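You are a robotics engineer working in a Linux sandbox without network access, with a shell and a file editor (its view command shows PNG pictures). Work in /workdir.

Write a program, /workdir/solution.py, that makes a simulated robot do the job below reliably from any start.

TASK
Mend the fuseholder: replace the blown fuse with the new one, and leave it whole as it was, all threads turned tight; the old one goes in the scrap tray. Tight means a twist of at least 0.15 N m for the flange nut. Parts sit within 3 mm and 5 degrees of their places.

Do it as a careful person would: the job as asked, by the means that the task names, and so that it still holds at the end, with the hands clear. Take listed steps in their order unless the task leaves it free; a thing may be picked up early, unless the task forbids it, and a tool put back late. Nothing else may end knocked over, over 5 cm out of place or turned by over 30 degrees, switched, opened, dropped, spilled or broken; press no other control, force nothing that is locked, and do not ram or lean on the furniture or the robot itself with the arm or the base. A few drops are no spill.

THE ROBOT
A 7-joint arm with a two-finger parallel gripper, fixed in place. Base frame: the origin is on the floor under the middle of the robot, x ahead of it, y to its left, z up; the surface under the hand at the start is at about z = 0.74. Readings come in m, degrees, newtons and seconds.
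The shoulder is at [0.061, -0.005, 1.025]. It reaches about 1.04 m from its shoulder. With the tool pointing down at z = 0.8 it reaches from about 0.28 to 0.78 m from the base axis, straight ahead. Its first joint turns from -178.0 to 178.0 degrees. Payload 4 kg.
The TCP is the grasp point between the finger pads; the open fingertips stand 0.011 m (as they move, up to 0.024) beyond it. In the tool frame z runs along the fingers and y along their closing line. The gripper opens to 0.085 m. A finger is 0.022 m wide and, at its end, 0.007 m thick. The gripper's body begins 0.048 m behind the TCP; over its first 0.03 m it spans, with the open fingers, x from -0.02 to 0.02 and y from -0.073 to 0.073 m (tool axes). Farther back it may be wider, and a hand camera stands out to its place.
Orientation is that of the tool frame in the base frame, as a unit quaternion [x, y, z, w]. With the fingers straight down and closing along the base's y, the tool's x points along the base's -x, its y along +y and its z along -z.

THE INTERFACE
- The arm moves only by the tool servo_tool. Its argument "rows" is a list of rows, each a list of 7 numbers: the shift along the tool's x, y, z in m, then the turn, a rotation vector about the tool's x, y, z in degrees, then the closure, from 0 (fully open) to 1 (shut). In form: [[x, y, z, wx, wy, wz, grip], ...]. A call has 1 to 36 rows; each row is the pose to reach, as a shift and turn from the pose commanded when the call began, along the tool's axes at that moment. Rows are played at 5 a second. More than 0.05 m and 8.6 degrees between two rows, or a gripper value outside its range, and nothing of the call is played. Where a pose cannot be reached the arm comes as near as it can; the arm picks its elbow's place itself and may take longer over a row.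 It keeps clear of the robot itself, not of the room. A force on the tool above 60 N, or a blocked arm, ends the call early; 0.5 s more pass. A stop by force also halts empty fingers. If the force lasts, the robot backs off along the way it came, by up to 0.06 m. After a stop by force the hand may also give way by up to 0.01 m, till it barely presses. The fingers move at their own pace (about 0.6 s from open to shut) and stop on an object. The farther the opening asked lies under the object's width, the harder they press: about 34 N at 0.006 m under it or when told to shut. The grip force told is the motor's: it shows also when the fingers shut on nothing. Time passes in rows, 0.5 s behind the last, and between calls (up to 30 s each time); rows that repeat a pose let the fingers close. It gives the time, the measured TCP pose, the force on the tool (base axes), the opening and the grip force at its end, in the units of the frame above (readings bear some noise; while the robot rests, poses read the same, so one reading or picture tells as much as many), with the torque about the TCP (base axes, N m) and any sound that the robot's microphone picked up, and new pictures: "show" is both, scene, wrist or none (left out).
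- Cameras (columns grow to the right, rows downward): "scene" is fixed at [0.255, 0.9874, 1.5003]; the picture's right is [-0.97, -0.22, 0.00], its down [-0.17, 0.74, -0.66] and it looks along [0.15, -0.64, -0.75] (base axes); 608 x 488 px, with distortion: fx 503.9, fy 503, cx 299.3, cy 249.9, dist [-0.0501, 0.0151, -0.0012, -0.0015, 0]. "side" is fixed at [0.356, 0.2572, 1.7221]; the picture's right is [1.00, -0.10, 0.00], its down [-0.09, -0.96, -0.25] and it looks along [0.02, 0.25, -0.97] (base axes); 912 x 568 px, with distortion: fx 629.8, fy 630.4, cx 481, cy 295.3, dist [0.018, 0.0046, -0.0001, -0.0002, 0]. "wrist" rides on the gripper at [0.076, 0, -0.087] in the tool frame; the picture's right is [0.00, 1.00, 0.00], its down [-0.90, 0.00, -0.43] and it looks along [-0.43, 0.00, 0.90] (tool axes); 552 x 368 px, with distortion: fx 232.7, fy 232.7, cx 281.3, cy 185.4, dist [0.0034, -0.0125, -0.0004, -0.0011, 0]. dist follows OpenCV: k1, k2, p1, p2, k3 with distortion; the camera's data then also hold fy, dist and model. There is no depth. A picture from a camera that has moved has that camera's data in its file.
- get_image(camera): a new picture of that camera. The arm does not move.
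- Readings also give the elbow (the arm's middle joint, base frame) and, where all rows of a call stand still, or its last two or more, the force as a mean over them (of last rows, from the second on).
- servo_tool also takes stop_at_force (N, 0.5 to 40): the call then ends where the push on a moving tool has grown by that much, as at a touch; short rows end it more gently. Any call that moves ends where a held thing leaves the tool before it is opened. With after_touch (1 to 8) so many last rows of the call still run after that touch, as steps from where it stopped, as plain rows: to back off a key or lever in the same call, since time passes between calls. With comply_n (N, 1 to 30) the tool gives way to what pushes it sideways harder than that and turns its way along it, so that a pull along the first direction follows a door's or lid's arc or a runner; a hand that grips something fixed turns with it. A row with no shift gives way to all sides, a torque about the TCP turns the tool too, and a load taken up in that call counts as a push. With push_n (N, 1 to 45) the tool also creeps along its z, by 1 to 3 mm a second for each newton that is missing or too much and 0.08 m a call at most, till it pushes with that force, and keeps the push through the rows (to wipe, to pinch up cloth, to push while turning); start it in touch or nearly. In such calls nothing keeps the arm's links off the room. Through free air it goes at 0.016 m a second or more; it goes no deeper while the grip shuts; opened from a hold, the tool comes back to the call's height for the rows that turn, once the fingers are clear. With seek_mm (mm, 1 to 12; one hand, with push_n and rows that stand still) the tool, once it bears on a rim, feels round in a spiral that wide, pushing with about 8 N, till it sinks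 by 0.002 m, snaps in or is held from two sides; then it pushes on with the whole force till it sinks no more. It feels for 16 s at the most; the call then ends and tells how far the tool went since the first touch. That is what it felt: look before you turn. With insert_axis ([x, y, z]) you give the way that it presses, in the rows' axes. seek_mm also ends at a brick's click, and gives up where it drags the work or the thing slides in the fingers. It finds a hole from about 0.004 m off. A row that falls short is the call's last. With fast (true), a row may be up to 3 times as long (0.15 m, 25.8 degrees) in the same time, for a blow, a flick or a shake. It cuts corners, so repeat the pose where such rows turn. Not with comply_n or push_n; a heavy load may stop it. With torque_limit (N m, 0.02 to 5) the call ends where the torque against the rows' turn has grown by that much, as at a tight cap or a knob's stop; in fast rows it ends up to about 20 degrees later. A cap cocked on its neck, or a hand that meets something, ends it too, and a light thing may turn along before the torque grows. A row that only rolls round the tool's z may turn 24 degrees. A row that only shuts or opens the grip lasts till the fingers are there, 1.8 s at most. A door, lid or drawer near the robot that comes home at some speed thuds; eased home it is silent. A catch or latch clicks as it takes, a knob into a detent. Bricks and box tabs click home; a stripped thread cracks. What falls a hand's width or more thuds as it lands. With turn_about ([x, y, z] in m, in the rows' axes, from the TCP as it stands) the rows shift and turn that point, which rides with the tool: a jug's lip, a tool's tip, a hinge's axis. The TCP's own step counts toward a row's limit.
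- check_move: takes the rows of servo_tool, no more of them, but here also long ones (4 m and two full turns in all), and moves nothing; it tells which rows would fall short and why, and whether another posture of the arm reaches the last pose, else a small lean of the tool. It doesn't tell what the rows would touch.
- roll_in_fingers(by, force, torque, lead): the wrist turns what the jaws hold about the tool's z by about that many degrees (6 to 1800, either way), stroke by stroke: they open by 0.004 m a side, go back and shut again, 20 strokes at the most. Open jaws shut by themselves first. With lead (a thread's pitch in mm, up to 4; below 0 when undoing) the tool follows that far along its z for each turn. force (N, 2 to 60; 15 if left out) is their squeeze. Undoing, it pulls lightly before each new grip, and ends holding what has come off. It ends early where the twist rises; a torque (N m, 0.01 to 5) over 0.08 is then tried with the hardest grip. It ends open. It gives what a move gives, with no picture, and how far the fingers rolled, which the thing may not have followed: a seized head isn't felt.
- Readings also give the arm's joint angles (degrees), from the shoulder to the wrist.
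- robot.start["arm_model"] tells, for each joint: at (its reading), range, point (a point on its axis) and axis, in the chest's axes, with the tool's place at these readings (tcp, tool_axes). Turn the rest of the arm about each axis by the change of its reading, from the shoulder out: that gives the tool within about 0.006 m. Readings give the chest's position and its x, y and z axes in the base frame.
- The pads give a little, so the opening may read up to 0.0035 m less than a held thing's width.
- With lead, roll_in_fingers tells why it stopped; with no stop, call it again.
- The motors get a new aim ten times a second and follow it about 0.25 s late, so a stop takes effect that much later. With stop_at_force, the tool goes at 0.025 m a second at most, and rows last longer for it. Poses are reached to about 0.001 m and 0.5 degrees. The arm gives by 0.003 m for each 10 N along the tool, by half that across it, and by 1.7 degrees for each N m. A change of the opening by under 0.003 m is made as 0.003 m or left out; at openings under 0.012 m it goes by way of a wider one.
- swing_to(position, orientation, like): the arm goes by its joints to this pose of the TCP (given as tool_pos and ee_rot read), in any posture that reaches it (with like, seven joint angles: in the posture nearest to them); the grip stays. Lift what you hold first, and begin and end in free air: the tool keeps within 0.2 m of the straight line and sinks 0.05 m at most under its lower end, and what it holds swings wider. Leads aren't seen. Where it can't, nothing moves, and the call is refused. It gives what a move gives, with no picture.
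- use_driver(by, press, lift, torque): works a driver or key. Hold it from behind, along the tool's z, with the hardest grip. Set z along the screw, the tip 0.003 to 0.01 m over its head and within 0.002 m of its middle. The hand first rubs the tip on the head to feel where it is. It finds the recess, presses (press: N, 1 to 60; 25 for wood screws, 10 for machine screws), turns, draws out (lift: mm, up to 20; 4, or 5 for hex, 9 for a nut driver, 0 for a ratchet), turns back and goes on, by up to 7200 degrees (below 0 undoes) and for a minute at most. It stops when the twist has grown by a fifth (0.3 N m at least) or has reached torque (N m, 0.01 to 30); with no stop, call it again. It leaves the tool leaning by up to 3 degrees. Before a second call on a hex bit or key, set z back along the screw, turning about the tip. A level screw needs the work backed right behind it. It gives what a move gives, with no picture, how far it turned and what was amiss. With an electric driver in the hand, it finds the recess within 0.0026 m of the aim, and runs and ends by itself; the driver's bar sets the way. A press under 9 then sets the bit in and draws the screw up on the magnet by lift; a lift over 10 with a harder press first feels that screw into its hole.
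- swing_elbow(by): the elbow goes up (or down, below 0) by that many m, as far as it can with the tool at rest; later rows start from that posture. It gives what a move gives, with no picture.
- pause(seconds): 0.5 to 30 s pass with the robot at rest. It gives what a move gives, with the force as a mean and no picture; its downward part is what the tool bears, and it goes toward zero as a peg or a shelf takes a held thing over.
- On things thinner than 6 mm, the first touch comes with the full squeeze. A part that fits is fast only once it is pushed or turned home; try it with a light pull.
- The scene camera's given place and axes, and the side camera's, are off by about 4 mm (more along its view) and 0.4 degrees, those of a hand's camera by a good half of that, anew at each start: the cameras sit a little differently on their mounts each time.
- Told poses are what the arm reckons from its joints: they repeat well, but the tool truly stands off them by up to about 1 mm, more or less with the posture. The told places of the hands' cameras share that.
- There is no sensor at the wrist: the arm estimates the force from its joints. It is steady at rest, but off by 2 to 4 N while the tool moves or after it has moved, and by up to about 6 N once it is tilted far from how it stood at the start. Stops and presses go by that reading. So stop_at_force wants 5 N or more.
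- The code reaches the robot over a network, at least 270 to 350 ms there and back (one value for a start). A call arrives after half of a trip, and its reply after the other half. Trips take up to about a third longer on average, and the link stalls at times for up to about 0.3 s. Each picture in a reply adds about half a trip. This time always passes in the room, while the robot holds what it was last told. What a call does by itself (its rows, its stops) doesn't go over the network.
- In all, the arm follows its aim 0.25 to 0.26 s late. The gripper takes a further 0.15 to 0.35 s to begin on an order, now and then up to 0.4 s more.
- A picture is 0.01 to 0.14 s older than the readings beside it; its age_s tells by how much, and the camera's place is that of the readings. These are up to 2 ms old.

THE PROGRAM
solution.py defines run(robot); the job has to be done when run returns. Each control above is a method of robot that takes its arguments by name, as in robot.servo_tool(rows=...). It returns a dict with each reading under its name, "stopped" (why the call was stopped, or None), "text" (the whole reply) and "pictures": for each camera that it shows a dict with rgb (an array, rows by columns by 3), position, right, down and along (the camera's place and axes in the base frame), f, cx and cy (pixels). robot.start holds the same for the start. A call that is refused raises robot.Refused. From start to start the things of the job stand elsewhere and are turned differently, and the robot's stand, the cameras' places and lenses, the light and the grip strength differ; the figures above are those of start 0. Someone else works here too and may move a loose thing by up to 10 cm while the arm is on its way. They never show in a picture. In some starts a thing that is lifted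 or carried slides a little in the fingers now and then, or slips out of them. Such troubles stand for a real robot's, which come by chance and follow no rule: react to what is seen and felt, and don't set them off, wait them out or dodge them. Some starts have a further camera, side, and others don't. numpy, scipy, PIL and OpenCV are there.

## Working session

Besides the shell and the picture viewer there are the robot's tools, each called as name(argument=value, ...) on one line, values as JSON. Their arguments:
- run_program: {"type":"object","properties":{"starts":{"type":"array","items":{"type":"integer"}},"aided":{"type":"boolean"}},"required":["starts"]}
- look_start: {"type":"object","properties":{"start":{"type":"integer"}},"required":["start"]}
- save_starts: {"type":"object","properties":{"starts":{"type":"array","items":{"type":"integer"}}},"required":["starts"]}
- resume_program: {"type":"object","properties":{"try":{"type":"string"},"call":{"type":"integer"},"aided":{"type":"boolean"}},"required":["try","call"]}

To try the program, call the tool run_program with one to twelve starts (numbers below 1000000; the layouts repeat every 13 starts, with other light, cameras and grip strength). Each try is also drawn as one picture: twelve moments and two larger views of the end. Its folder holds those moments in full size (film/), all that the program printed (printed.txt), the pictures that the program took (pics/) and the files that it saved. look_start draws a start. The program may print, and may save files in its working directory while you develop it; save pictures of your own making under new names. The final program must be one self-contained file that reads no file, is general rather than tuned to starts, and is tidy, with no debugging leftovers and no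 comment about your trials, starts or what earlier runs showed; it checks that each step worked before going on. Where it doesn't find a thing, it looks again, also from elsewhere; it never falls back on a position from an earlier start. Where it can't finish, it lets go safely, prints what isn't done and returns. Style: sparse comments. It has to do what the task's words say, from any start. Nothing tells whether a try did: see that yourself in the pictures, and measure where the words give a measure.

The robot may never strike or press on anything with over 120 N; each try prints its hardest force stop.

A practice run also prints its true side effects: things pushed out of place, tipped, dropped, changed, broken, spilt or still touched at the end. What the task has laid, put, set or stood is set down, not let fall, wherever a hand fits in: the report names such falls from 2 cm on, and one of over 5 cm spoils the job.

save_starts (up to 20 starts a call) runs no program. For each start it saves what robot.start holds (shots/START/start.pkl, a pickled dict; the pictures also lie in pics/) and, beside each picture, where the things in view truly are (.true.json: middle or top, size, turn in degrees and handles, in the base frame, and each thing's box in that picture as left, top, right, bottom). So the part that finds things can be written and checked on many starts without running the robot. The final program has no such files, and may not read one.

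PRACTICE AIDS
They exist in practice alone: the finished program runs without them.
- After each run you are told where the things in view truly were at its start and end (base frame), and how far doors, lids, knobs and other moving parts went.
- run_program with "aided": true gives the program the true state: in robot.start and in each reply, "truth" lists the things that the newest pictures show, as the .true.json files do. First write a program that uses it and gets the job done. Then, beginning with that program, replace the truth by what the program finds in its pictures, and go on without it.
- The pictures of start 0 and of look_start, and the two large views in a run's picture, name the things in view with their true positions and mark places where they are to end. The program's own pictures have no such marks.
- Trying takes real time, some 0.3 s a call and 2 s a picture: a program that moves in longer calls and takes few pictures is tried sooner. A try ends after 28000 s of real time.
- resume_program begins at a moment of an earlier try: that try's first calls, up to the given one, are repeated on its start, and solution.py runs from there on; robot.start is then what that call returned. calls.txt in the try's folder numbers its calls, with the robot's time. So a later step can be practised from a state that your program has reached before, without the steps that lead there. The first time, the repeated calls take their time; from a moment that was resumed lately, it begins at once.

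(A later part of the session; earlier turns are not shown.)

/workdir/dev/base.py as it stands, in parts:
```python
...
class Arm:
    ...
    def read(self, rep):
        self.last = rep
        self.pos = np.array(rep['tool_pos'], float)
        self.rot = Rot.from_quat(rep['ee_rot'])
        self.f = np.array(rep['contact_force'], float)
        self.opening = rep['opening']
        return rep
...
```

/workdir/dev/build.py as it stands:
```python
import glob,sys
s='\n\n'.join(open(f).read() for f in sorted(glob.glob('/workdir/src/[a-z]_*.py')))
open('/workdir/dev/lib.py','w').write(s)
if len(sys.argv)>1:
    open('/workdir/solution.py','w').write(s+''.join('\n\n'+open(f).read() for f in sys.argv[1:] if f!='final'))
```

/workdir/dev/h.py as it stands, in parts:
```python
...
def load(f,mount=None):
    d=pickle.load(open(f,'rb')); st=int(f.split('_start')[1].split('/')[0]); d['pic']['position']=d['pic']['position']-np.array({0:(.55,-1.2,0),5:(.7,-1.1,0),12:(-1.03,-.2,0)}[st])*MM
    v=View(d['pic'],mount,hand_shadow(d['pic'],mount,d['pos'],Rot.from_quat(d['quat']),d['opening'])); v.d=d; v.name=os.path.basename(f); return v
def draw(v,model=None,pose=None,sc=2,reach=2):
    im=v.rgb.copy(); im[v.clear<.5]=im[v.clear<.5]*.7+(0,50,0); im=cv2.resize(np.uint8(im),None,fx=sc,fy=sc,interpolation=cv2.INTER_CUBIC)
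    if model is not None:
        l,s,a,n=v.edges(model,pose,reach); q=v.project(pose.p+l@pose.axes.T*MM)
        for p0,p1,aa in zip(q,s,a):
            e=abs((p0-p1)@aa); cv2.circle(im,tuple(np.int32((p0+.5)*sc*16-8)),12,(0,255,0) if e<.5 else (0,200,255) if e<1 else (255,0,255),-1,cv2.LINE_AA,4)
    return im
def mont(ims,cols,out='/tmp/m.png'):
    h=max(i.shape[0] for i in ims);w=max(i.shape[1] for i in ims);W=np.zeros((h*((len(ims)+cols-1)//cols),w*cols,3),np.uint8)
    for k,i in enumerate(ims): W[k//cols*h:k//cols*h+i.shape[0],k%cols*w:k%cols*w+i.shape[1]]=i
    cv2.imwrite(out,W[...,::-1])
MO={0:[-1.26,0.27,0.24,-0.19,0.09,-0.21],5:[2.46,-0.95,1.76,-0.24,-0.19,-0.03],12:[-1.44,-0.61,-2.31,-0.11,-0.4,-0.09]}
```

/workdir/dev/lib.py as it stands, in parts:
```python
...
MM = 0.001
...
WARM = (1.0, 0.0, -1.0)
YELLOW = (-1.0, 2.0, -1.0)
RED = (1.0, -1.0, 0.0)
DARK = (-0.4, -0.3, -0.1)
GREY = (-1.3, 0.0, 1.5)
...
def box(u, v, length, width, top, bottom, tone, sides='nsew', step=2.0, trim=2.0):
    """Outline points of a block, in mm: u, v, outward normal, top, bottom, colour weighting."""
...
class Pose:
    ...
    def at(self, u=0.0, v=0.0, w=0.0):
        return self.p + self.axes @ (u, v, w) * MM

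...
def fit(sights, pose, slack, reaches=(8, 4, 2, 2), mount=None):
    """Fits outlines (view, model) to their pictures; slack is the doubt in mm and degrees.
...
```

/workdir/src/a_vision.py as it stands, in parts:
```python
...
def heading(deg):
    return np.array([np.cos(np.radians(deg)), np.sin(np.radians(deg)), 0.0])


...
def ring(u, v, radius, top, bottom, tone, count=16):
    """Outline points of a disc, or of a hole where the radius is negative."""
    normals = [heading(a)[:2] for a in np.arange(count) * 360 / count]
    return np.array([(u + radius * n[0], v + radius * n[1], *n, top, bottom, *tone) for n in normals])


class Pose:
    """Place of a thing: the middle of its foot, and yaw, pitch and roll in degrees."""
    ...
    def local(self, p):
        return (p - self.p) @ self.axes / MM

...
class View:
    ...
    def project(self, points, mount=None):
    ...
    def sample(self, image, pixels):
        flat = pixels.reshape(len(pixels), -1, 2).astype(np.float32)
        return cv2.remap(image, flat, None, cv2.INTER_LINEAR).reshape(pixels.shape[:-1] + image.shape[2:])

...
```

View /tmp/m.png

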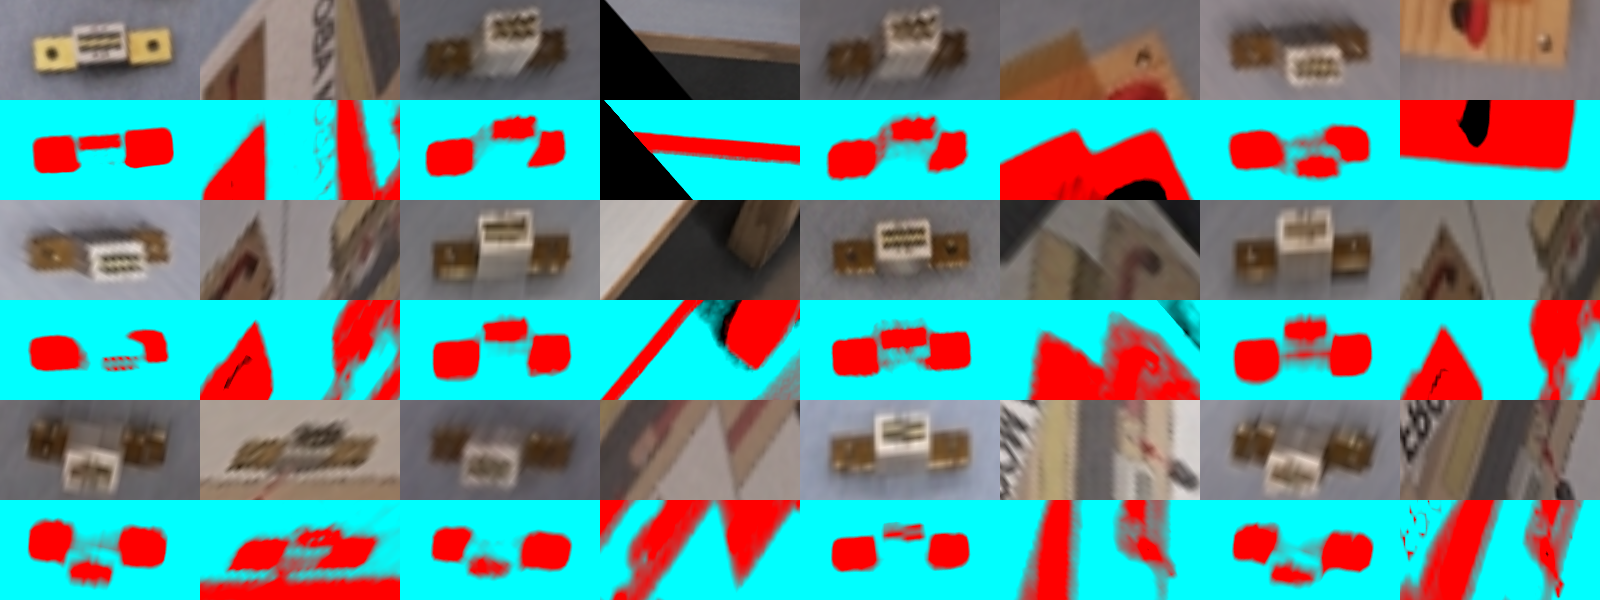

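```bash
cd /workdir && cat > src/b_parts.py <<'E'
def ramp(x, low, high):
    return np.clip((x - low) / (high - low), 0, 1)


def shades(rgb):
    r, g, b = np.moveaxis(np.log(rgb + 8), -1, 0)
    red, warm = ramp(r - g, 0.55, 0.75), ramp(r - b, 0.15, 0.35)
    tan = warm * (1 - red)
    return {'red': red, 'not red': 1 - red, 'tan': tan, 'not tan': 1 - tan,
            'grey': (1 - warm) * ramp(g, 3.2, 3.7), 'yellow': ramp(2 * g - r - b, 0.2, 0.4)}


def search(view, part, centre, radius, avoid=()):
    """Best match of a part's coloured patches on the level of centre, as (score, pose)."""
    half = int((radius / MM + max(np.hypot(abs(u) + l / 2, abs(v) + w / 2) for _, u, v, _, l, w, _ in part.patches)) / part.cell) + 1
    ticks = np.arange(-half, half + 1) * part.cell * MM
    grid = centre + np.dstack([*np.meshgrid(ticks, ticks), np.zeros((len(ticks),) * 2)])
    allowed = np.linalg.norm(grid - centre, axis=-1) <= radius
    for pose, length, width in avoid:
        allowed &= np.any(np.abs(pose.local(grid)[..., :2]) > (length / 2, width / 2), -1)
    maps = {'allowed': np.float32(allowed)}
    for height in {patch[3] for patch in part.patches}:
        pixels = view.project(grid + height * MM * Z)
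        seen, known = shades(view.sample(view.rgb, pixels)), view.sample(view.clear, pixels)
        for shade, *_ in filter(lambda patch: patch[3] == height, part.patches):
            maps[shade, height] = seen[shade] * known + (0.8 if shade.startswith('not') else 0.4) * (1 - known)
    best = 0.0, None
    for yaw in np.arange(0, part.period, part.notch):
        turn = cv2.getRotationMatrix2D((half, half), float(yaw), 1)
        turned = {key: cv2.warpAffine(image, turn, grid.shape[:2]) for key, image in maps.items()}
        score = turned['allowed']
        for shade, u, v, height, length, width, weight in part.patches:
            share = cv2.blur(turned[shade, height], [2 * int(size / part.cell / 2) + 1 for size in (length, width)])
            score *= np.roll(np.maximum(share, 0) ** weight, (-round(v / part.cell), -round(u / part.cell)), (0, 1))
        if score.max() > best[0]:
            rows, cols = np.nonzero(score >= 0.99 * score.max())
            pick = np.argsort(rows + cols)[len(rows) // 2]
            best = float(score.max()), Pose(centre + ticks[cols[pick]] * heading(yaw) + ticks[rows[pick]] * heading(yaw + 90), yaw)
    return best


def surround(shade, height, length, width, band=8):
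    return ([(shade, 0, s * (width + band) / 2, height, length, band, 1) for s in (-1, 1)]
            + [(shade, s * (length + band) / 2, 0, height, band, width, 0.5) for s in (-1, 1)])


@dataclass
class Part:
    """Shape of a thing in mm, from the middle of its foot. A patch is (shade, u, v, height, length, width, weight)."""
    name: str
    patches: list
    outline: np.ndarray = None
    cell: float = 3.0
    notch: float = 6.0
    period: float = 180.0
    width: float = 0.0
    grip: float = 0.0


BOARD = Part('board', [('tan', 0, s * 42, 0, 285, 24, 1) for s in (-1, 1)] + [('yellow', 0, -41, 0, 100, 14, 0.5)] + surround('not tan', 0, 320, 140),
             np.vstack([box(0, 0, 298.5, 119, 0, -14, WARM, step=5), box(0, -41, 110.2, 22.4, 0, 0, YELLOW, step=3)]),
             cell=5, notch=4, period=360)
BASE = np.vstack([box(0, 0, 116.6, 42.6, 11, 0, DARK, 'ns', step=3)] + [box(0, s * 14, 116.6, 14, 11, 0, DARK, 'ew') for s in (-1, 1)])
TRAY = Part('scrap tray', [('red', 0, 0, 15, 120, 75, 1)] + surround('not red', 15, 142, 97),
            box(0, 0, 130, 85, 22, 8, RED, step=4, trim=12), cell=4)
DRIVER = Part('nut driver', [('yellow', 0, 0, h, 14, 14, 1) for h in (80, 100, 118)] + [('tan', 0, 0, 20, 40, 40, 1)], cell=4, period=1)
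COVER = Part('cover', [('tan', 0, 0, 36, 110, 36, 2)] + surround('not tan', 36, 125, 50),
             np.vstack([box(0, 0, 116.5, 42.6, 36, 36, WARM, 'ns', step=3), box(0, 0, 116.5, 42.6, 36, 36, WARM, 'ew', step=1.5)]),
             width=43.3, grip=32)
BLADES = np.vstack([box(0, 0, 81.8, 18.6, 4, 2.5, WARM, 'ew', step=1.5)] + [box(s * 28, 0, 26, 18.6, 4, 2.5, WARM, 'ns') for s in (-1, 1)]
                   + [ring(s * 31, 0, -3.6, 4, 2.5, WARM) for s in (-1, 1)])
WINDOW = np.vstack([box(0, 0, 25.8, 10.6, 14, 14, DARK, 'ns')] + [box(0, s * 3.5, 25.8, 3.6, 14, 14, DARK, 'ew', 0.5, 1) for s in (-1, 1)])
NEW_FUSE = Part('new fuse', [('tan', s * 30, 0, 4, 16, 12, 1) for s in (-1, 1)] + [('grey', 0, 0, 8, 26, 22, 0.3)]
                + [('not tan', s * 36, t * 18, 4, 28, 8, 1) for s in (-1, 1) for t in (-1, 1)]
                + [('not tan', s * 50, 0, 4, 8, 26, 1) for s in (-1, 1)],
                np.vstack([BLADES, WINDOW]), cell=2, notch=10, width=22.1, grip=27)
E
python dev/build.py; cd dev && timeout 560 python t_coarse.py
```

```text
 0 scen | board 0.94 (0.07)    7    1 | scrap 0.94 (0.26)    5    0 | new f 0.83 (0.21)    9    4 | nut d 1.00 (0.03)   17    0  2s
 0 wris | board 0.89 (0.13)    9   -3 | scrap 1.00 (0.30)    4    0 | new f 0.12 (0.12)  386   34 | nut d 1.00 (0.16)   19    0  2s
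 0 side | board 0.97 (0.08)    5    1 | scrap 0.26 (0.26)  249   30 | new f 0.84 (0.21)    5    4 | nut d 0.99 (0.30)    4    0  2s
 1 scen | board 0.50 (0.17)    5   -3 | scrap 0.64 (0.26)    8   -1 | new f 0.67 (0.16)   13   -5 | nut d 1.00 (0.03)   11    0  2s
 1 wris | board 0.72 (0.15)    4    1 | scrap 0.67 (0.54)   24   -1 | new f 0.80 (0.15)    2   -5 | nut d 0.05 (0.05)  459    0  1s
 1 side | board 0.38 (0.12)   10    1 | scrap 0.50 (0.22)    3   -7 | new f 0.67 (0.09)    4   -5 | nut d 1.00 (0.00)   13    0  1s
 2 scen | board 0.97 (0.13)    7   -3 | scrap 0.95 (0.26)    7   -1 | new f 0.70 (0.08)    8    3 | nut d 1.00 (0.06)   15    0  1s
 2 wris | board 0.90 (0.12)    3    1 | scrap 0.98 (0.30)    1   -1 | new f 0.85 (0.16)    5    3 | nut d 0.25 (0.05)   31    0  1s
 2 side | board 0.93 (0.07)    3    1 | scrap 0.85 (0.26)    1   -1 | new f 0.82 (0.15)    4    3 | nut d 0.03 (0.03)  718    0  1s
 3 scen | board 0.98 (0.14)    3    1 | scrap 0.82 (0.24)    2    1 | new f 0.75 (0.22)    6    4 | nut d 1.00 (0.01)   13    0  1s
 3 wris | board 0.97 (0.14)    3    1 | scrap 0.94 (0.31)    4    1 | new f 0.14 (0.14)  584   24 | nut d 0.21 (0.07)   26    0  2s
 3 side | board 0.98 (0.10)    4    1 | scrap 0.88 (0.29)    7    1 | new f 0.87 (0.12)    7    4 | nut d 1.00 (0.16)   21    0  2s
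 4 scen | board 0.95 (0.24)   15    1 | scrap 0.80 (0.24)   13   -1 | new f 0.77 (0.11)   25    5 | nut d 1.00 (0.01)   15    0  2s
 4 wris | board 0.16 (0.12)    3    1 | scrap 0.30 (0.30)  420   17 | new f 0.23 (0.13)    6    5 | nut d 0.05 (0.05)  322    0  2s
 4 side | board 0.93 (0.12)    6   -3 | scrap 0.65 (0.24)   13   -1 | new f 0.79 (0.24)   13    5 | nut d 1.00 (0.19)    8    0  1s
 5 scen | board 0.95 (0.16)    3   -2 | scrap 0.85 (0.26)    1   -1 | new f 0.81 (0.14)    3    4 | nut d 1.00 (0.03)   23    0  1s
 5 wris | board 0.95 (0.11)    4    2 | scrap 1.00 (0.30)    1   -1 | new f 0.73 (0.15)    3    4 | nut d 0.11 (0.11)  258    0  1s
 5 side | board 0.90 (0.13)    7   -2 | scrap 0.68 (0.23)    1   -1 | new f 0.65 (0.15)    3    4 | nut d 1.00 (0.00)   20    0  1s
 6 scen | board 0.89 (0.19)    4    2 | scrap 0.92 (0.26)    5    3 | new f 0.94 (0.13)    2    3 | nut d 1.00 (0.03)   17    0  1s
 6 wris | board 0.91 (0.14)    6    2 | scrap 0.90 (0.30)    5    3 | new f 0.91 (0.27)    2    3 | nut d 0.05 (0.05)  394    0  2s
 6 side | board 0.62 (0.14)    5   -2 | scrap 0.74 (0.25)    4    3 | new f 0.90 (0.16)    5    3 | nut d 1.00 (0.00)   13    0  2s
 7 scen | board 0.99 (0.16)    3    1 | scrap 0.97 (0.25)    3   -2 | new f 0.86 (0.20)    8   -4 | nut d 1.00 (0.05)    8    0  2s
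 7 wris | board 0.81 (0.09)    3    1 | scrap 0.33 (0.30)   55  -80 | new f 0.17 (0.12)    6    6 | nut d 0.04 (0.04)  200    0  1s
 7 side | board 0.95 (0.13)   15    1 | scrap 0.81 (0.25)   10   -2 | new f 0.78 (0.14)   14   -4 | nut d 1.00 (0.00)   19    0  1s
 8 scen | board 0.99 (0.14)   19   -2 | scrap 0.96 (0.28)   13   -3 | new f 0.92 (0.28)   22    3 | nut d 1.00 (0.12)    8    0  1s
 8 wris | board 0.79 (0.11)    4   -2 | scrap 0.82 (0.31)    3    3 | new f 0.85 (0.16)    3    3 | nut d 0.06 (0.06)  410    0  2s
 8 side | board 0.46 (0.08)    3    2 | scrap 0.48 (0.26)   12    3 | new f 0.84 (0.20)    6    3 | nut d 1.00 (0.03)    9    0  2s
 9 scen | board 0.93 (0.14)    2   -3 | scrap 0.82 (0.26)    7   -2 | new f 0.82 (0.14)   12   -2 | nut d 1.00 (0.15)    8    0  2s
 9 wris | board 0.91 (0.20)    6   -3 | scrap 0.99 (0.31)    7   -2 | new f 0.10 (0.09)   44   78 | nut d 1.00 (0.15)   26    0  2s
 9 side | board 0.86 (0.13)    8    1 | scrap 0.49 (0.27)    9   -2 | new f 0.53 (0.16)    5   -2 | nut d 1.00 (0.03)    4    0  1s
10 scen | board 0.99 (0.07)   15    1 | scrap 0.93 (0.26)   15    3 | new f 0.81 (0.06)   16   -2 | nut d 1.00 (0.07)   16    0  1s
10 wris | board 0.24 (0.10)   12    1 | scrap 0.30 (0.30)  344   27 | new f 0.82 (0.12)    5   -2 | nut d 0.05 (0.05)  196    0  1s
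10 side | board 0.54 (0.13)    5    1 | scrap 0.84 (0.26)    7    3 | new f 0.83 (0.14)    7   -2 | nut d 0.87 (0.03)   10    0  2s
11 scen | board 0.97 (0.13)    2   -2 | scrap 0.96 (0.24)    2    0 | new f 0.73 (0.14)    3    3 | nut d 1.00 (0.13)   17    0  1s
11 wris | board 0.93 (0.18)    5    2 | scrap 0.96 (0.30)    6    0 | new f 0.72 (0.11)    2    3 | nut d 1.00 (0.17)   23    0  2s
11 side | board 0.91 (0.09)    2    2 | scrap 0.73 (0.26)    3    0 | new f 0.78 (0.21)    0    3 | nut d 1.00 (0.03)   17    0  2s
12 scen | board 0.99 (0.07)    8    1 | scrap 0.94 (0.26)    6    1 | new f 0.90 (0.23)    8    3 | nut d 1.00 (0.07)   21    0  2s
12 wris | board 0.38 (0.08)    5    1 | scrap 0.30 (0.30)  504   49 | new f 0.24 (0.08)    4    3 | nut d 0.06 (0.06)  279    0  2s
12 side | board 0.95 (0.08)    8    1 | scrap 0.63 (0.26)    6    1 | new f 0.95 (0.23)    5    3 | nut d 0.11 (0.04)   19    0  2s
```

```bash
cd /workdir && cat >> src/b_parts.py <<'E'
NUT = Part('nut', [('not tan', 0, 0, 10, 7, 7, 1)] + surround('tan', 5, 20, 20, 4),
           np.vstack([ring(0, 0, 2.9, 10.5, 10.5, DARK, 24), ring(0, 0, 5.3, 10.5, 10.5, GREY, 18), ring(0, 0, 7, 1.5, 0, GREY, 18)]),
           cell=1, period=1, width=10.0, grip=29)
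E
python dev/build.py; cat > /tmp/t.py <<'E'
sys_=__import__('sys');sys_.path.insert(0,'/workdir/dev')
from h import *
ims=[]
for st in MO:
    vs={int(f.split('/')[-1][1:3]):load(f,np.array(MO[st])) for f in sorted(glob.glob(f'runs/01[67]_start{st}/s*.pkl'))}
    for j,i in ((11,12),(15,16),(11,13),(11,17),(11,22),(11,11),(15,15)):
        v=vs[i]; ref=Pose([*vs[j].d['pos'][:2],.755],vs[j].d['yaw'])
        if i==j: v.clear[:]=1; sc,g=0,ref
        else: sc,g=search(v,NUT,ref.p,.03)
        p,q=fit([(v,NUT.outline)],g,(3,3,.01,.01,.01,.01),(4,2,2))
        print(st,i,'%.2f'%sc,ref.local(g.p),ref.local(p.p),'%.2f'%q)
        c=np.int32(v.project(p.at(0,0,5))); ims.append(draw(v,NUT.outline,p,5)[max(c[1]*5-130,0):c[1]*5+130,c[0]*5-130:c[0]*5+130])
mont(ims,7)
E
python /tmp/t.py
```

```text
0 12 0.89 [-2.12 -2.12  0.  ] [-0.03 -1.09  0.  ] 0.90
0 16 0.52 [ 3.54 -2.12  0.  ] [ 0.12 -0.23 -0.  ] 0.92
0 13 0.61 [-2.12  0.71  0.  ] [-0.2  -1.06  0.  ] 0.88
0 17 0.76 [3.54 0.71 0.  ] [2.05 0.53 0.  ] 0.23
0 22 0.78 [4.24 1.41 0.  ] [2.4  0.84 0.  ] 0.30
0 11 0.00 [0. 0. 0.] [ 0.59 -0.17 -0.  ] 0.67
0 15 0.00 [0. 0. 0.] [ 0.03  0.13 -0.  ] 0.73
5 12 0.42 [-0. -2.  0.] [1.29 0.11 0.  ] 0.87
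5 16 0.42 [ 3. 21.  0.] [ 0.99 18.61 -0.  ] 0.05
5 13 0.33 [2. 1. 0.] [ 0.85 -0.15  0.  ] 0.88
5 17 0.46 [-1.  2.  0.] [ 1.15 -0.14  0.  ] 0.93
5 22 0.46 [-1.  2.  0.] [ 0.79 -0.04  0.  ] 0.93
5 11 0.00 [0. 0. 0.] [ 1.01  0.09 -0.  ] 0.83
5 15 0.00 [0. 0. 0.] [ 0.43  0.25 -0.  ] 0.80
12 12 0.70 [-2.83 -2.83  0.  ] [-1.11 -3.26  0.  ] 0.30
12 16 0.61 [-2.12 -0.71  0.  ] [-0.26 -0.05  0.  ] 0.90
12 13 0.46 [2.83 0.   0.  ] [ 0.82 -0.46  0.  ] 0.87
12 17 0.63 [4.24 1.41 0.  ] [3.09 0.95 0.  ] 0.25
12 22 0.64 [4.95 2.12 0.  ] [3.68 1.68 0.  ] 0.27
12 11 0.00 [0. 0. 0.] [ 1.28 -0.41 -0.  ] 0.67
12 15 0.00 [0. 0. 0.] [-0.34 -0.16 -0.  ] 0.68
```

View /tmp/m.png

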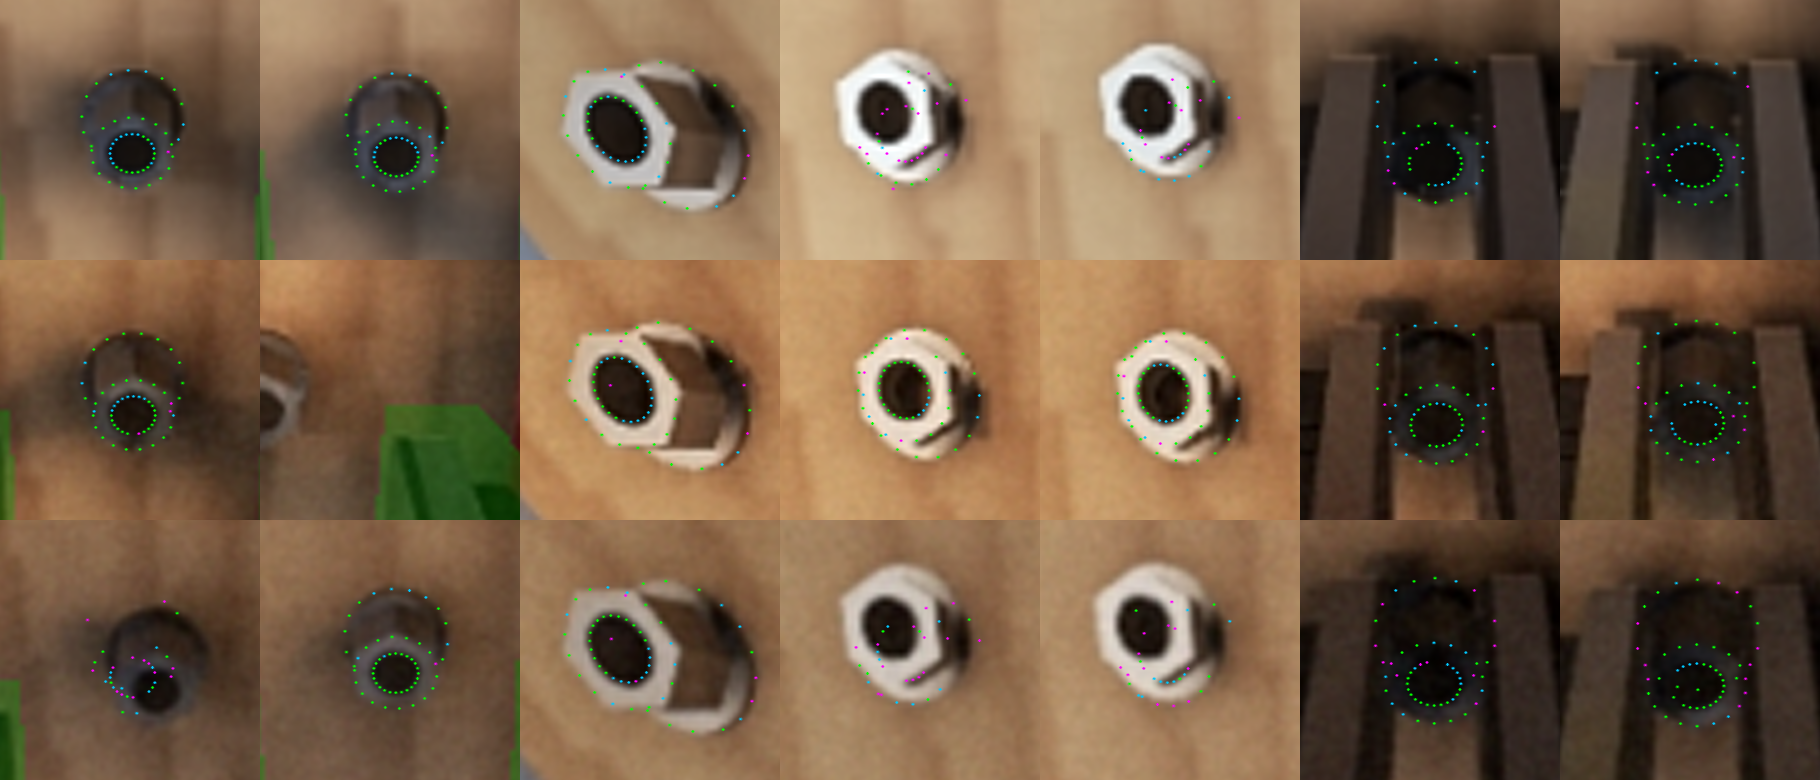

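```bash
cd /workdir && python - <<'E'
s=open('src/b_parts.py').read()
old=s[s.index("    half = int((radius"):s.index("    maps = {'allowed'")]
s=s.replace(old,"""    extent = max(np.hypot(abs(u) + l / 2, abs(v) + w / 2) for _, u, v, _, l, w, _ in part.patches)
    ticks, grid, allowed = level_grid(centre, radius, extent, part.cell, avoid)
    half = len(ticks) // 2
""")
s=s.replace("def search(view","""def level_grid(centre, radius, extent, cell, avoid):
    half = int((radius / MM + extent) / cell) + 1
    ticks = np.arange(-half, half + 1) * cell * MM
    grid = centre + np.dstack([*np.meshgrid(ticks, ticks), np.zeros((len(ticks),) * 2)])
    allowed = np.linalg.norm(grid - centre, axis=-1) <= radius
    for pose, length, width in avoid:
        allowed &= np.any(np.abs(pose.local(grid)[..., :2]) > (length / 2, width / 2), -1)
    return ticks, grid, allowed


def match(view, part, centre, radius, avoid=()):
    \"\"\"Best match of a part's outline on the level of centre, whatever it lies on, as (score, pose).\"\"\"
    outline, cell = part.outline, part.cell / 2
    pad = int(np.hypot(*outline[:, :2].T).max() / cell) + 2
    _, grid, allowed = level_grid(centre, radius, pad * cell, cell, avoid)
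    looks, which = np.unique(outline[:, [4, 6, 7, 8]], axis=0, return_inverse=True)
    slopes = []
    for height, *tone in looks:
        pixels = view.project(grid + height * MM * Z)
        colours = cv2.GaussianBlur(view.sample(view.rgb, pixels), (0, 0), 1.0)
        fall = -np.array(np.gradient(colours @ np.float32(tone))[::-1]) / (colours.mean(-1) + 20)
        slopes.append(np.float32(fall / (np.hypot(*fall) + 0.03) * view.sample(view.clear, pixels)))
    best = 0.0, None
    for yaw in np.arange(0, part.period, part.notch / 2):
        turn = np.array([heading(yaw)[:2], heading(yaw + 90)[:2]])
        cols, rows = np.int32(np.round(outline[:, :2] @ turn / cell)).T + pad
        kernels = np.zeros((len(looks), 2 * pad + 1, 2 * pad + 1, 2), np.float32)
        np.add.at(kernels, (which.ravel(), rows, cols), outline[:, 2:4] @ turn / len(outline))
        score = allowed * sum(cv2.filter2D(slope[k], -1, kernel[..., k]) for slope, kernel in zip(slopes, kernels) for k in (0, 1))
        if score.max() > best[0]:
            best = float(score.max()), Pose(grid[np.unravel_index(np.argmax(score), score.shape)], yaw)
    return best


def search(view""",1)
s=s.replace("NUT = Part('nut', [('not tan', 0, 0, 10, 7, 7, 1)] + surround('tan', 5, 20, 20, 4),","NUT = Part('nut', [],").replace("cell=1, period=1,","cell=1.2, period=1,").replace("ring(0, 0, 2.9,","ring(0, 0, 3,")
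open('src/b_parts.py','w').write(s)
E
python dev/build.py; cat > /tmp/t.py <<'E'
sys_=__import__('sys');sys_.path.insert(0,'/workdir/dev')
from h import *
import time
for st in MO:
    vs={int(f.split('/')[-1][1:3]):load(f,np.array(MO[st])) for f in sorted(glob.glob(f'runs/01[67]_start{st}/s*.pkl'))}
    for j,i in ((11,12),(15,16),(11,13),(11,17),(11,22),(15,21),(11,33),(11,11),(15,15)):
        if i not in vs: continue
        v=vs[i]; ref=Pose([*vs[j].d['pos'][:2],.755],vs[j].d['yaw']); t0=time.time()
        if i==j: v.clear[:]=1
        sc,g=match(v,NUT,ref.p,.02); s2,g2=match(v,NUT,ref.p,.12,[(ref,20,20)])
        p,q=fit([(v,NUT.outline)],g,(3,3,.01,.01,.01,.01),(3,2,2)); _,q2=fit([(v,NUT.outline)],g2,(3,3,.01,.01,.01,.01),(3,2,2))
        print(st,i,'%.2f (%.2f %.2f)'%(sc,s2,q2),ref.local(g2.p).round(),ref.local(g.p),ref.local(p.p),'%.2f'%q,'%.1fs'%(time.time()-t0))
    for i,part,nm,z in ((23,NEW_FUSE,'new fuse',.74),(2,NEW_FUSE,'new fuse',.74),(32,NEW_FUSE,'new fuse',.774),(7,COVER,'amber cover',.74),(23,COVER,'amber cover',.74),(4,COVER,'amber cover',.765),(21,TRAY,'scrap tray',.74)):
        if i not in vs: continue
        v=vs[i]; t=[t for t in v.d['truth'] if t['name']==nm and 'centre' in t]
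        if not t: continue
        ref=Pose([*t[0]['centre'][:2],z],t[0]['yaw']); t0=time.time()
        sc,g=match(v,part,ref.p,.02); s2,g2=match(v,part,ref.p,.12,[(ref,150,40)])
        p,q=fit([(v,part.outline)],g,(3,3,.01,3,.01,.01),(3,2,2)); _,q2=fit([(v,part.outline)],g2,(3,3,.01,3,.01,.01),(3,2,2))
        print(st,i,nm,'%.2f (%.2f %.2f)'%(sc,s2,q2),ref.local(g2.p).round(),ref.local(g.p),ref.local(p.p),'%.2f'%q,'%.1fs'%(time.time()-t0))
E
python /tmp/t.py
```

```text
0 12 0.72 (0.44 0.35) [-52.  77.   0.] [-0.42 -1.27  0.  ] [-0.04 -1.09  0.  ] 0.90 0.2s
0 16 0.69 (0.44 0.20) [-29.  31.   0.] [0. 0. 0.] [ 0.08 -0.23  0.  ] 0.92 0.1s
0 13 0.76 (0.45 0.30) [30. 39.  0.] [ 0.   -0.85  0.  ] [-0.17 -1.06  0.  ] 0.88 0.1s
0 17 0.82 (0.45 0.33) [25. 43.  0.] [-0.42 -1.27  0.  ] [-0.09 -1.32  0.  ] 0.90 0.2s
0 22 0.82 (0.44 0.28) [25. 44.  0.] [ 0.   -0.85  0.  ] [-0.02 -1.04  0.  ] 0.90 0.2sTraceback (most recent call last):
  File "/tmp/t.py", line 11, in <module>
    p,q=fit([(v,NUT.outline)],g,(3,3,.01,.01,.01,.01),(3,2,2)); _,q2=fit([(v,NUT.outline)],g2,(3,3,.01,.01,.01,.01),(3,2,2))
        ~~~^^^^^^^^^^^^^^^^^^^^^^^^^^^^^^^^^^^^^^^^^^^^^^^^^^^
  File "/workdir/dev/lib.py", line 121, in fit
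    start = pose.vector()
            ^^^^^^^^^^^
AttributeError: 'NoneType' object has no attribute 'vector'
```

```bash
cd /workdir && ls -la . src dev && cat src/a_vision.py
```

```text
.:
total 44
drwxr-xr-x  8 agent agent 4096 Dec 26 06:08 .
drwxr-xr-x 22 root  root  4096 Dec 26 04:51 ..
drwxr-xr-x  2 agent agent 4096 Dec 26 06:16 dev
drwxr-xr-x  2 agent agent 4096 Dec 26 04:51 pics
drwxr-xr-x 21 agent agent 4096 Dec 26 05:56 runs
drwxr-xr-x 15 agent agent 4096 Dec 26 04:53 shots
-rw-r--r--  1 agent agent 5721 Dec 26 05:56 solution.py
drwxr-xr-x  2 agent agent 4096 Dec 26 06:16 src
drwxr-xr-x  3 agent agent 4096 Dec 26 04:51 start0

dev:
total 68
drwxr-xr-x 2 agent agent  4096 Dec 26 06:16 .
drwxr-xr-x 8 agent agent  4096 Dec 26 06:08 ..
-rw-r--r-- 1 agent agent  5309 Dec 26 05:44 base.py
-rw-r--r-- 1 agent agent   274 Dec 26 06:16 build.py
-rw-r--r-- 1 agent agent  8694 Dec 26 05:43 explore1.py
-rw-r--r-- 1 agent agent  1411 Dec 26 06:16 h.py
-rw-r--r-- 1 agent agent 13895 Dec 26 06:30 lib.py
-rw-r--r-- 1 agent agent   751 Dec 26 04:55 mont.py
-rw-r--r-- 1 agent agent  1271 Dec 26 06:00 rect.py
-rw-r--r-- 1 agent agent   623 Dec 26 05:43 snaps.py
-rw-r--r-- 1 agent agent  1327 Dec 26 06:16 t_coarse.py

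src:
total 24
drwxr-xr-x 2 agent agent 4096 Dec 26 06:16 .
drwxr-xr-x 8 agent agent 4096 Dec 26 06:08 ..
-rw-r--r-- 1 agent agent 7350 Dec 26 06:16 a_vision.py
-rw-r--r-- 1 agent agent 6543 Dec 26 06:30 b_parts.py
from dataclasses import dataclass

import cv2
import numpy as np
from scipy.optimize import least_squares
from scipy.spatial.transform import Rotation as Rot

MM = 0.001
Z = np.array([0.0, 0.0, 1.0])

# Colour weightings, each higher on a part than beside it.
WARM = (1.0, 0.0, -1.0)
YELLOW = (-1.0, 2.0, -1.0)
RED = (1.0, -1.0, 0.0)
DARK = (-0.4, -0.3, -0.1)
GREY = (-1.3, 0.0, 1.5)


def heading(deg):
    return np.array([np.cos(np.radians(deg)), np.sin(np.radians(deg)), 0.0])


def azimuth(p):
    return float(np.degrees(np.arctan2(p[1], p[0])))


def wrap(angle, period=360.0):
    return (angle + period / 2) % period - period / 2


def box(u, v, length, width, top, bottom, tone, sides='nsew', step=2.0, trim=2.0):
    """Outline points of a block, in mm: u, v, outward normal, top, bottom, colour weighting."""
    rows = []
    for side in sides:
        n = np.array({'n': (0, 1), 's': (0, -1), 'e': (1, 0), 'w': (-1, 0)}[side])
        half = (length if n[1] else width) / 2 - trim
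        for t in np.linspace(-half, half, int(2 * half / step) + 1):
            rows.append((u + n[0] * length / 2 + abs(n[1]) * t, v + n[1] * width / 2 + abs(n[0]) * t, *n, top, bottom, *tone))
    return np.array(rows)


def ring(u, v, radius, top, bottom, tone, count=16):
    """Outline points of a disc, or of a hole where the radius is negative."""
    normals = [heading(a)[:2] for a in np.arange(count) * 360 / count]
    return np.array([(u + radius * n[0], v + radius * n[1], *n, top, bottom, *tone) for n in normals])


class Pose:
    """Place of a thing: the middle of its foot, and yaw, pitch and roll in degrees."""

    def __init__(self, p, yaw, pitch=0.0, roll=0.0):
        self.p, self.yaw, self.pitch, self.roll = np.array(p, float), float(yaw), float(pitch), float(roll)
        self.axes = Rot.from_euler('ZYX', [yaw, pitch, roll], degrees=True).as_matrix()

    def at(self, u=0.0, v=0.0, w=0.0):
        return self.p + self.axes @ (u, v, w) * MM

    def local(self, p):
        return (p - self.p) @ self.axes / MM

    def vector(self):
        return np.r_[self.p / MM, self.yaw, self.pitch, self.roll]


class View:
    def __init__(self, picture, mount=None, hidden=None):
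        self.picture = picture
        self.rgb = picture['rgb'].astype(np.float32)
        self.axes = np.array([picture['right'], picture['down'], picture['along']], float)
        self.eye = np.array(picture['position'], float)
        self.mount = np.zeros(6) if mount is None else mount
        self.clear = np.ones(self.rgb.shape[:2], np.float32) if hidden is None else np.float32(~hidden)

    def project(self, points, mount=None):
        mount = self.mount if mount is None else mount
        q = (points - self.eye) @ self.axes.T
        q = q + np.cross(np.radians(mount[3:]), q) + mount[:3] * MM
        depth = np.maximum(q[..., 2], 1e-3)
        x, y = np.clip(q[..., 0] / depth, -1.5, 1.5), np.clip(q[..., 1] / depth, -1.2, 1.2)
        cam = self.picture
        k1, k2, p1, p2, k3 = cam.get('dist', np.zeros(5))
        r = x * x + y * y
        gain = 1 + r * (k1 + r * (k2 + r * k3))
        col = cam['f'] * (x * gain + 2 * p1 * x * y + p2 * (r + 2 * x * x)) + cam['cx']
        row = cam.get('fy', cam['f']) * (y * gain + p1 * (r + 2 * y * y) + 2 * p2 * x * y) + cam['cy']
        return np.stack([col, row], -1)

    def sample(self, image, pixels):
        flat = pixels.reshape(len(pixels), -1, 2).astype(np.float32)
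        return cv2.remap(image, flat, None, cv2.INTER_LINEAR).reshape(pixels.shape[:-1] + image.shape[2:])

    def edges(self, model, pose, reach):
        """Model points, the picture's edge nearest to each, its normal, and how many points were in sight."""
        normal = np.c_[model[:, 2:4], np.zeros(len(model))]
        local = np.c_[model[:, :2], model[:, 4]]
        wall_shows = np.sum((pose.local(self.eye) - local) * normal, 1) > 0
        local[wall_shows, 2] = model[wall_shows, 5]
        at, out, along = (self.project(pose.p + (local + d) @ pose.axes.T * MM) for d in (0, normal, np.cross(Z, normal)))
        along = (along - at) / (np.linalg.norm(along - at, axis=1, keepdims=True) + 1e-9)
        across = along[:, ::-1] * (1, -1)
        across *= np.sign(np.sum((out - at) * across, 1))[:, None]
        steps = np.arange(-reach - 1.5, reach + 1.6, 0.5)
        grid = (at[:, None, None] + steps[:, None, None] * across[:, None, None]
                + np.array([-1.0, 0.0, 1.0])[:, None] * along[:, None, None])
        in_sight = self.sample(self.clear, grid).min((1, 2)) > 0.99
        colours = self.sample(self.rgb, grid).mean(2)
        tone = np.einsum('nsc,nc->ns', colours, model[:, 6:]) / (colours.mean((1, 2))[:, None] + 20)
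        fall = tone[:, :-4] - tone[:, 4:]
        best = 1 + np.argmax(fall[:, 1:-1], 1)
        before, peak, after = (fall[np.arange(len(best)), best + k] for k in (-1, 0, 1))
        shift = steps[best + 2] + 0.25 * (after - before) / np.maximum(2 * peak - before - after, 1e-6)
        good = in_sight & (peak > 0.07) & (peak >= before) & (peak >= after)
        return local[good], (at + shift[:, None] * across)[good], across[good], int(in_sight.sum())


def fit(sights, pose, slack, reaches=(8, 4, 2, 2), mount=None):
    """Fits outlines (view, model) to their pictures; slack is the doubt in mm and degrees.

    A given mount is fitted too, in place. Returns the pose and the share of the outline that agrees.
    """
    start = pose.vector()
    prior = np.r_[start, np.zeros(0 if mount is None else 6)]
    spread = np.r_[slack, [] if mount is None else [2.5] * 3 + [0.3] * 3]
    x = np.r_[start, [] if mount is None else mount]

    def misses(x):
        guess = Pose(x[:3] * MM, *x[3:6])
        return np.concatenate([
            np.sum((view.project(guess.p + local @ guess.axes.T * MM, None if mount is None else x[6:]) - seen) * across, 1)
            for (view, _), (local, seen, across, _) in zip(sights, found)])

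    for reach in reaches:
        found = [view.edges(model, pose, reach) for view, model in sights]
        for scale in (reach, reach / 2, reach / 4):
            weight = 1 / np.sqrt(1 + (misses(x) / scale) ** 2)
            x = least_squares(lambda x: np.r_[weight * misses(x), (x - prior) / spread], x, method='lm', max_nfev=40).x
        pose = Pose(x[:3] * MM, *x[3:6])
        if mount is not None:
            mount[:] = x[6:]
    return pose, np.sum(np.abs(misses(x)) < 1.0) / max(sum(f[3] for f in found), len(sights[0][1]) / 4)


def hand_shadow(picture, mount, tcp, rot, opening):
    """Pixels that the hand itself may cover."""
    view = View(picture, mount)
    hidden = np.zeros(view.rgb.shape[:2], np.uint8)
    gap, tip = max(opening / MM / 2 - 0.5, 0), 26 - 11 * (opening / 0.085) ** 2
    blocks = [[(x, y, z) for x in (-20, 20) for y in (-60, 60) for z in (-75, -46)]]
    for side in (-1, 1):
        for half, outline in ((12, ((gap, tip), (gap + 10, tip), (gap, -35), (gap + 20, -10))),
                              (14, ((gap + 4, tip - 40), (gap + 22, tip - 40), (gap, -55), (70, -50), (70, -70)))):
            blocks.append([(x, side * y, z) for x in (-half, half) for y, z in outline])
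    for corners in blocks:
        pixels = view.project(tcp + rot.apply(corners) * MM)
        cv2.fillConvexPoly(hidden, cv2.convexHull(np.int32(np.round(pixels))), 1)
    return hidden > 0
```

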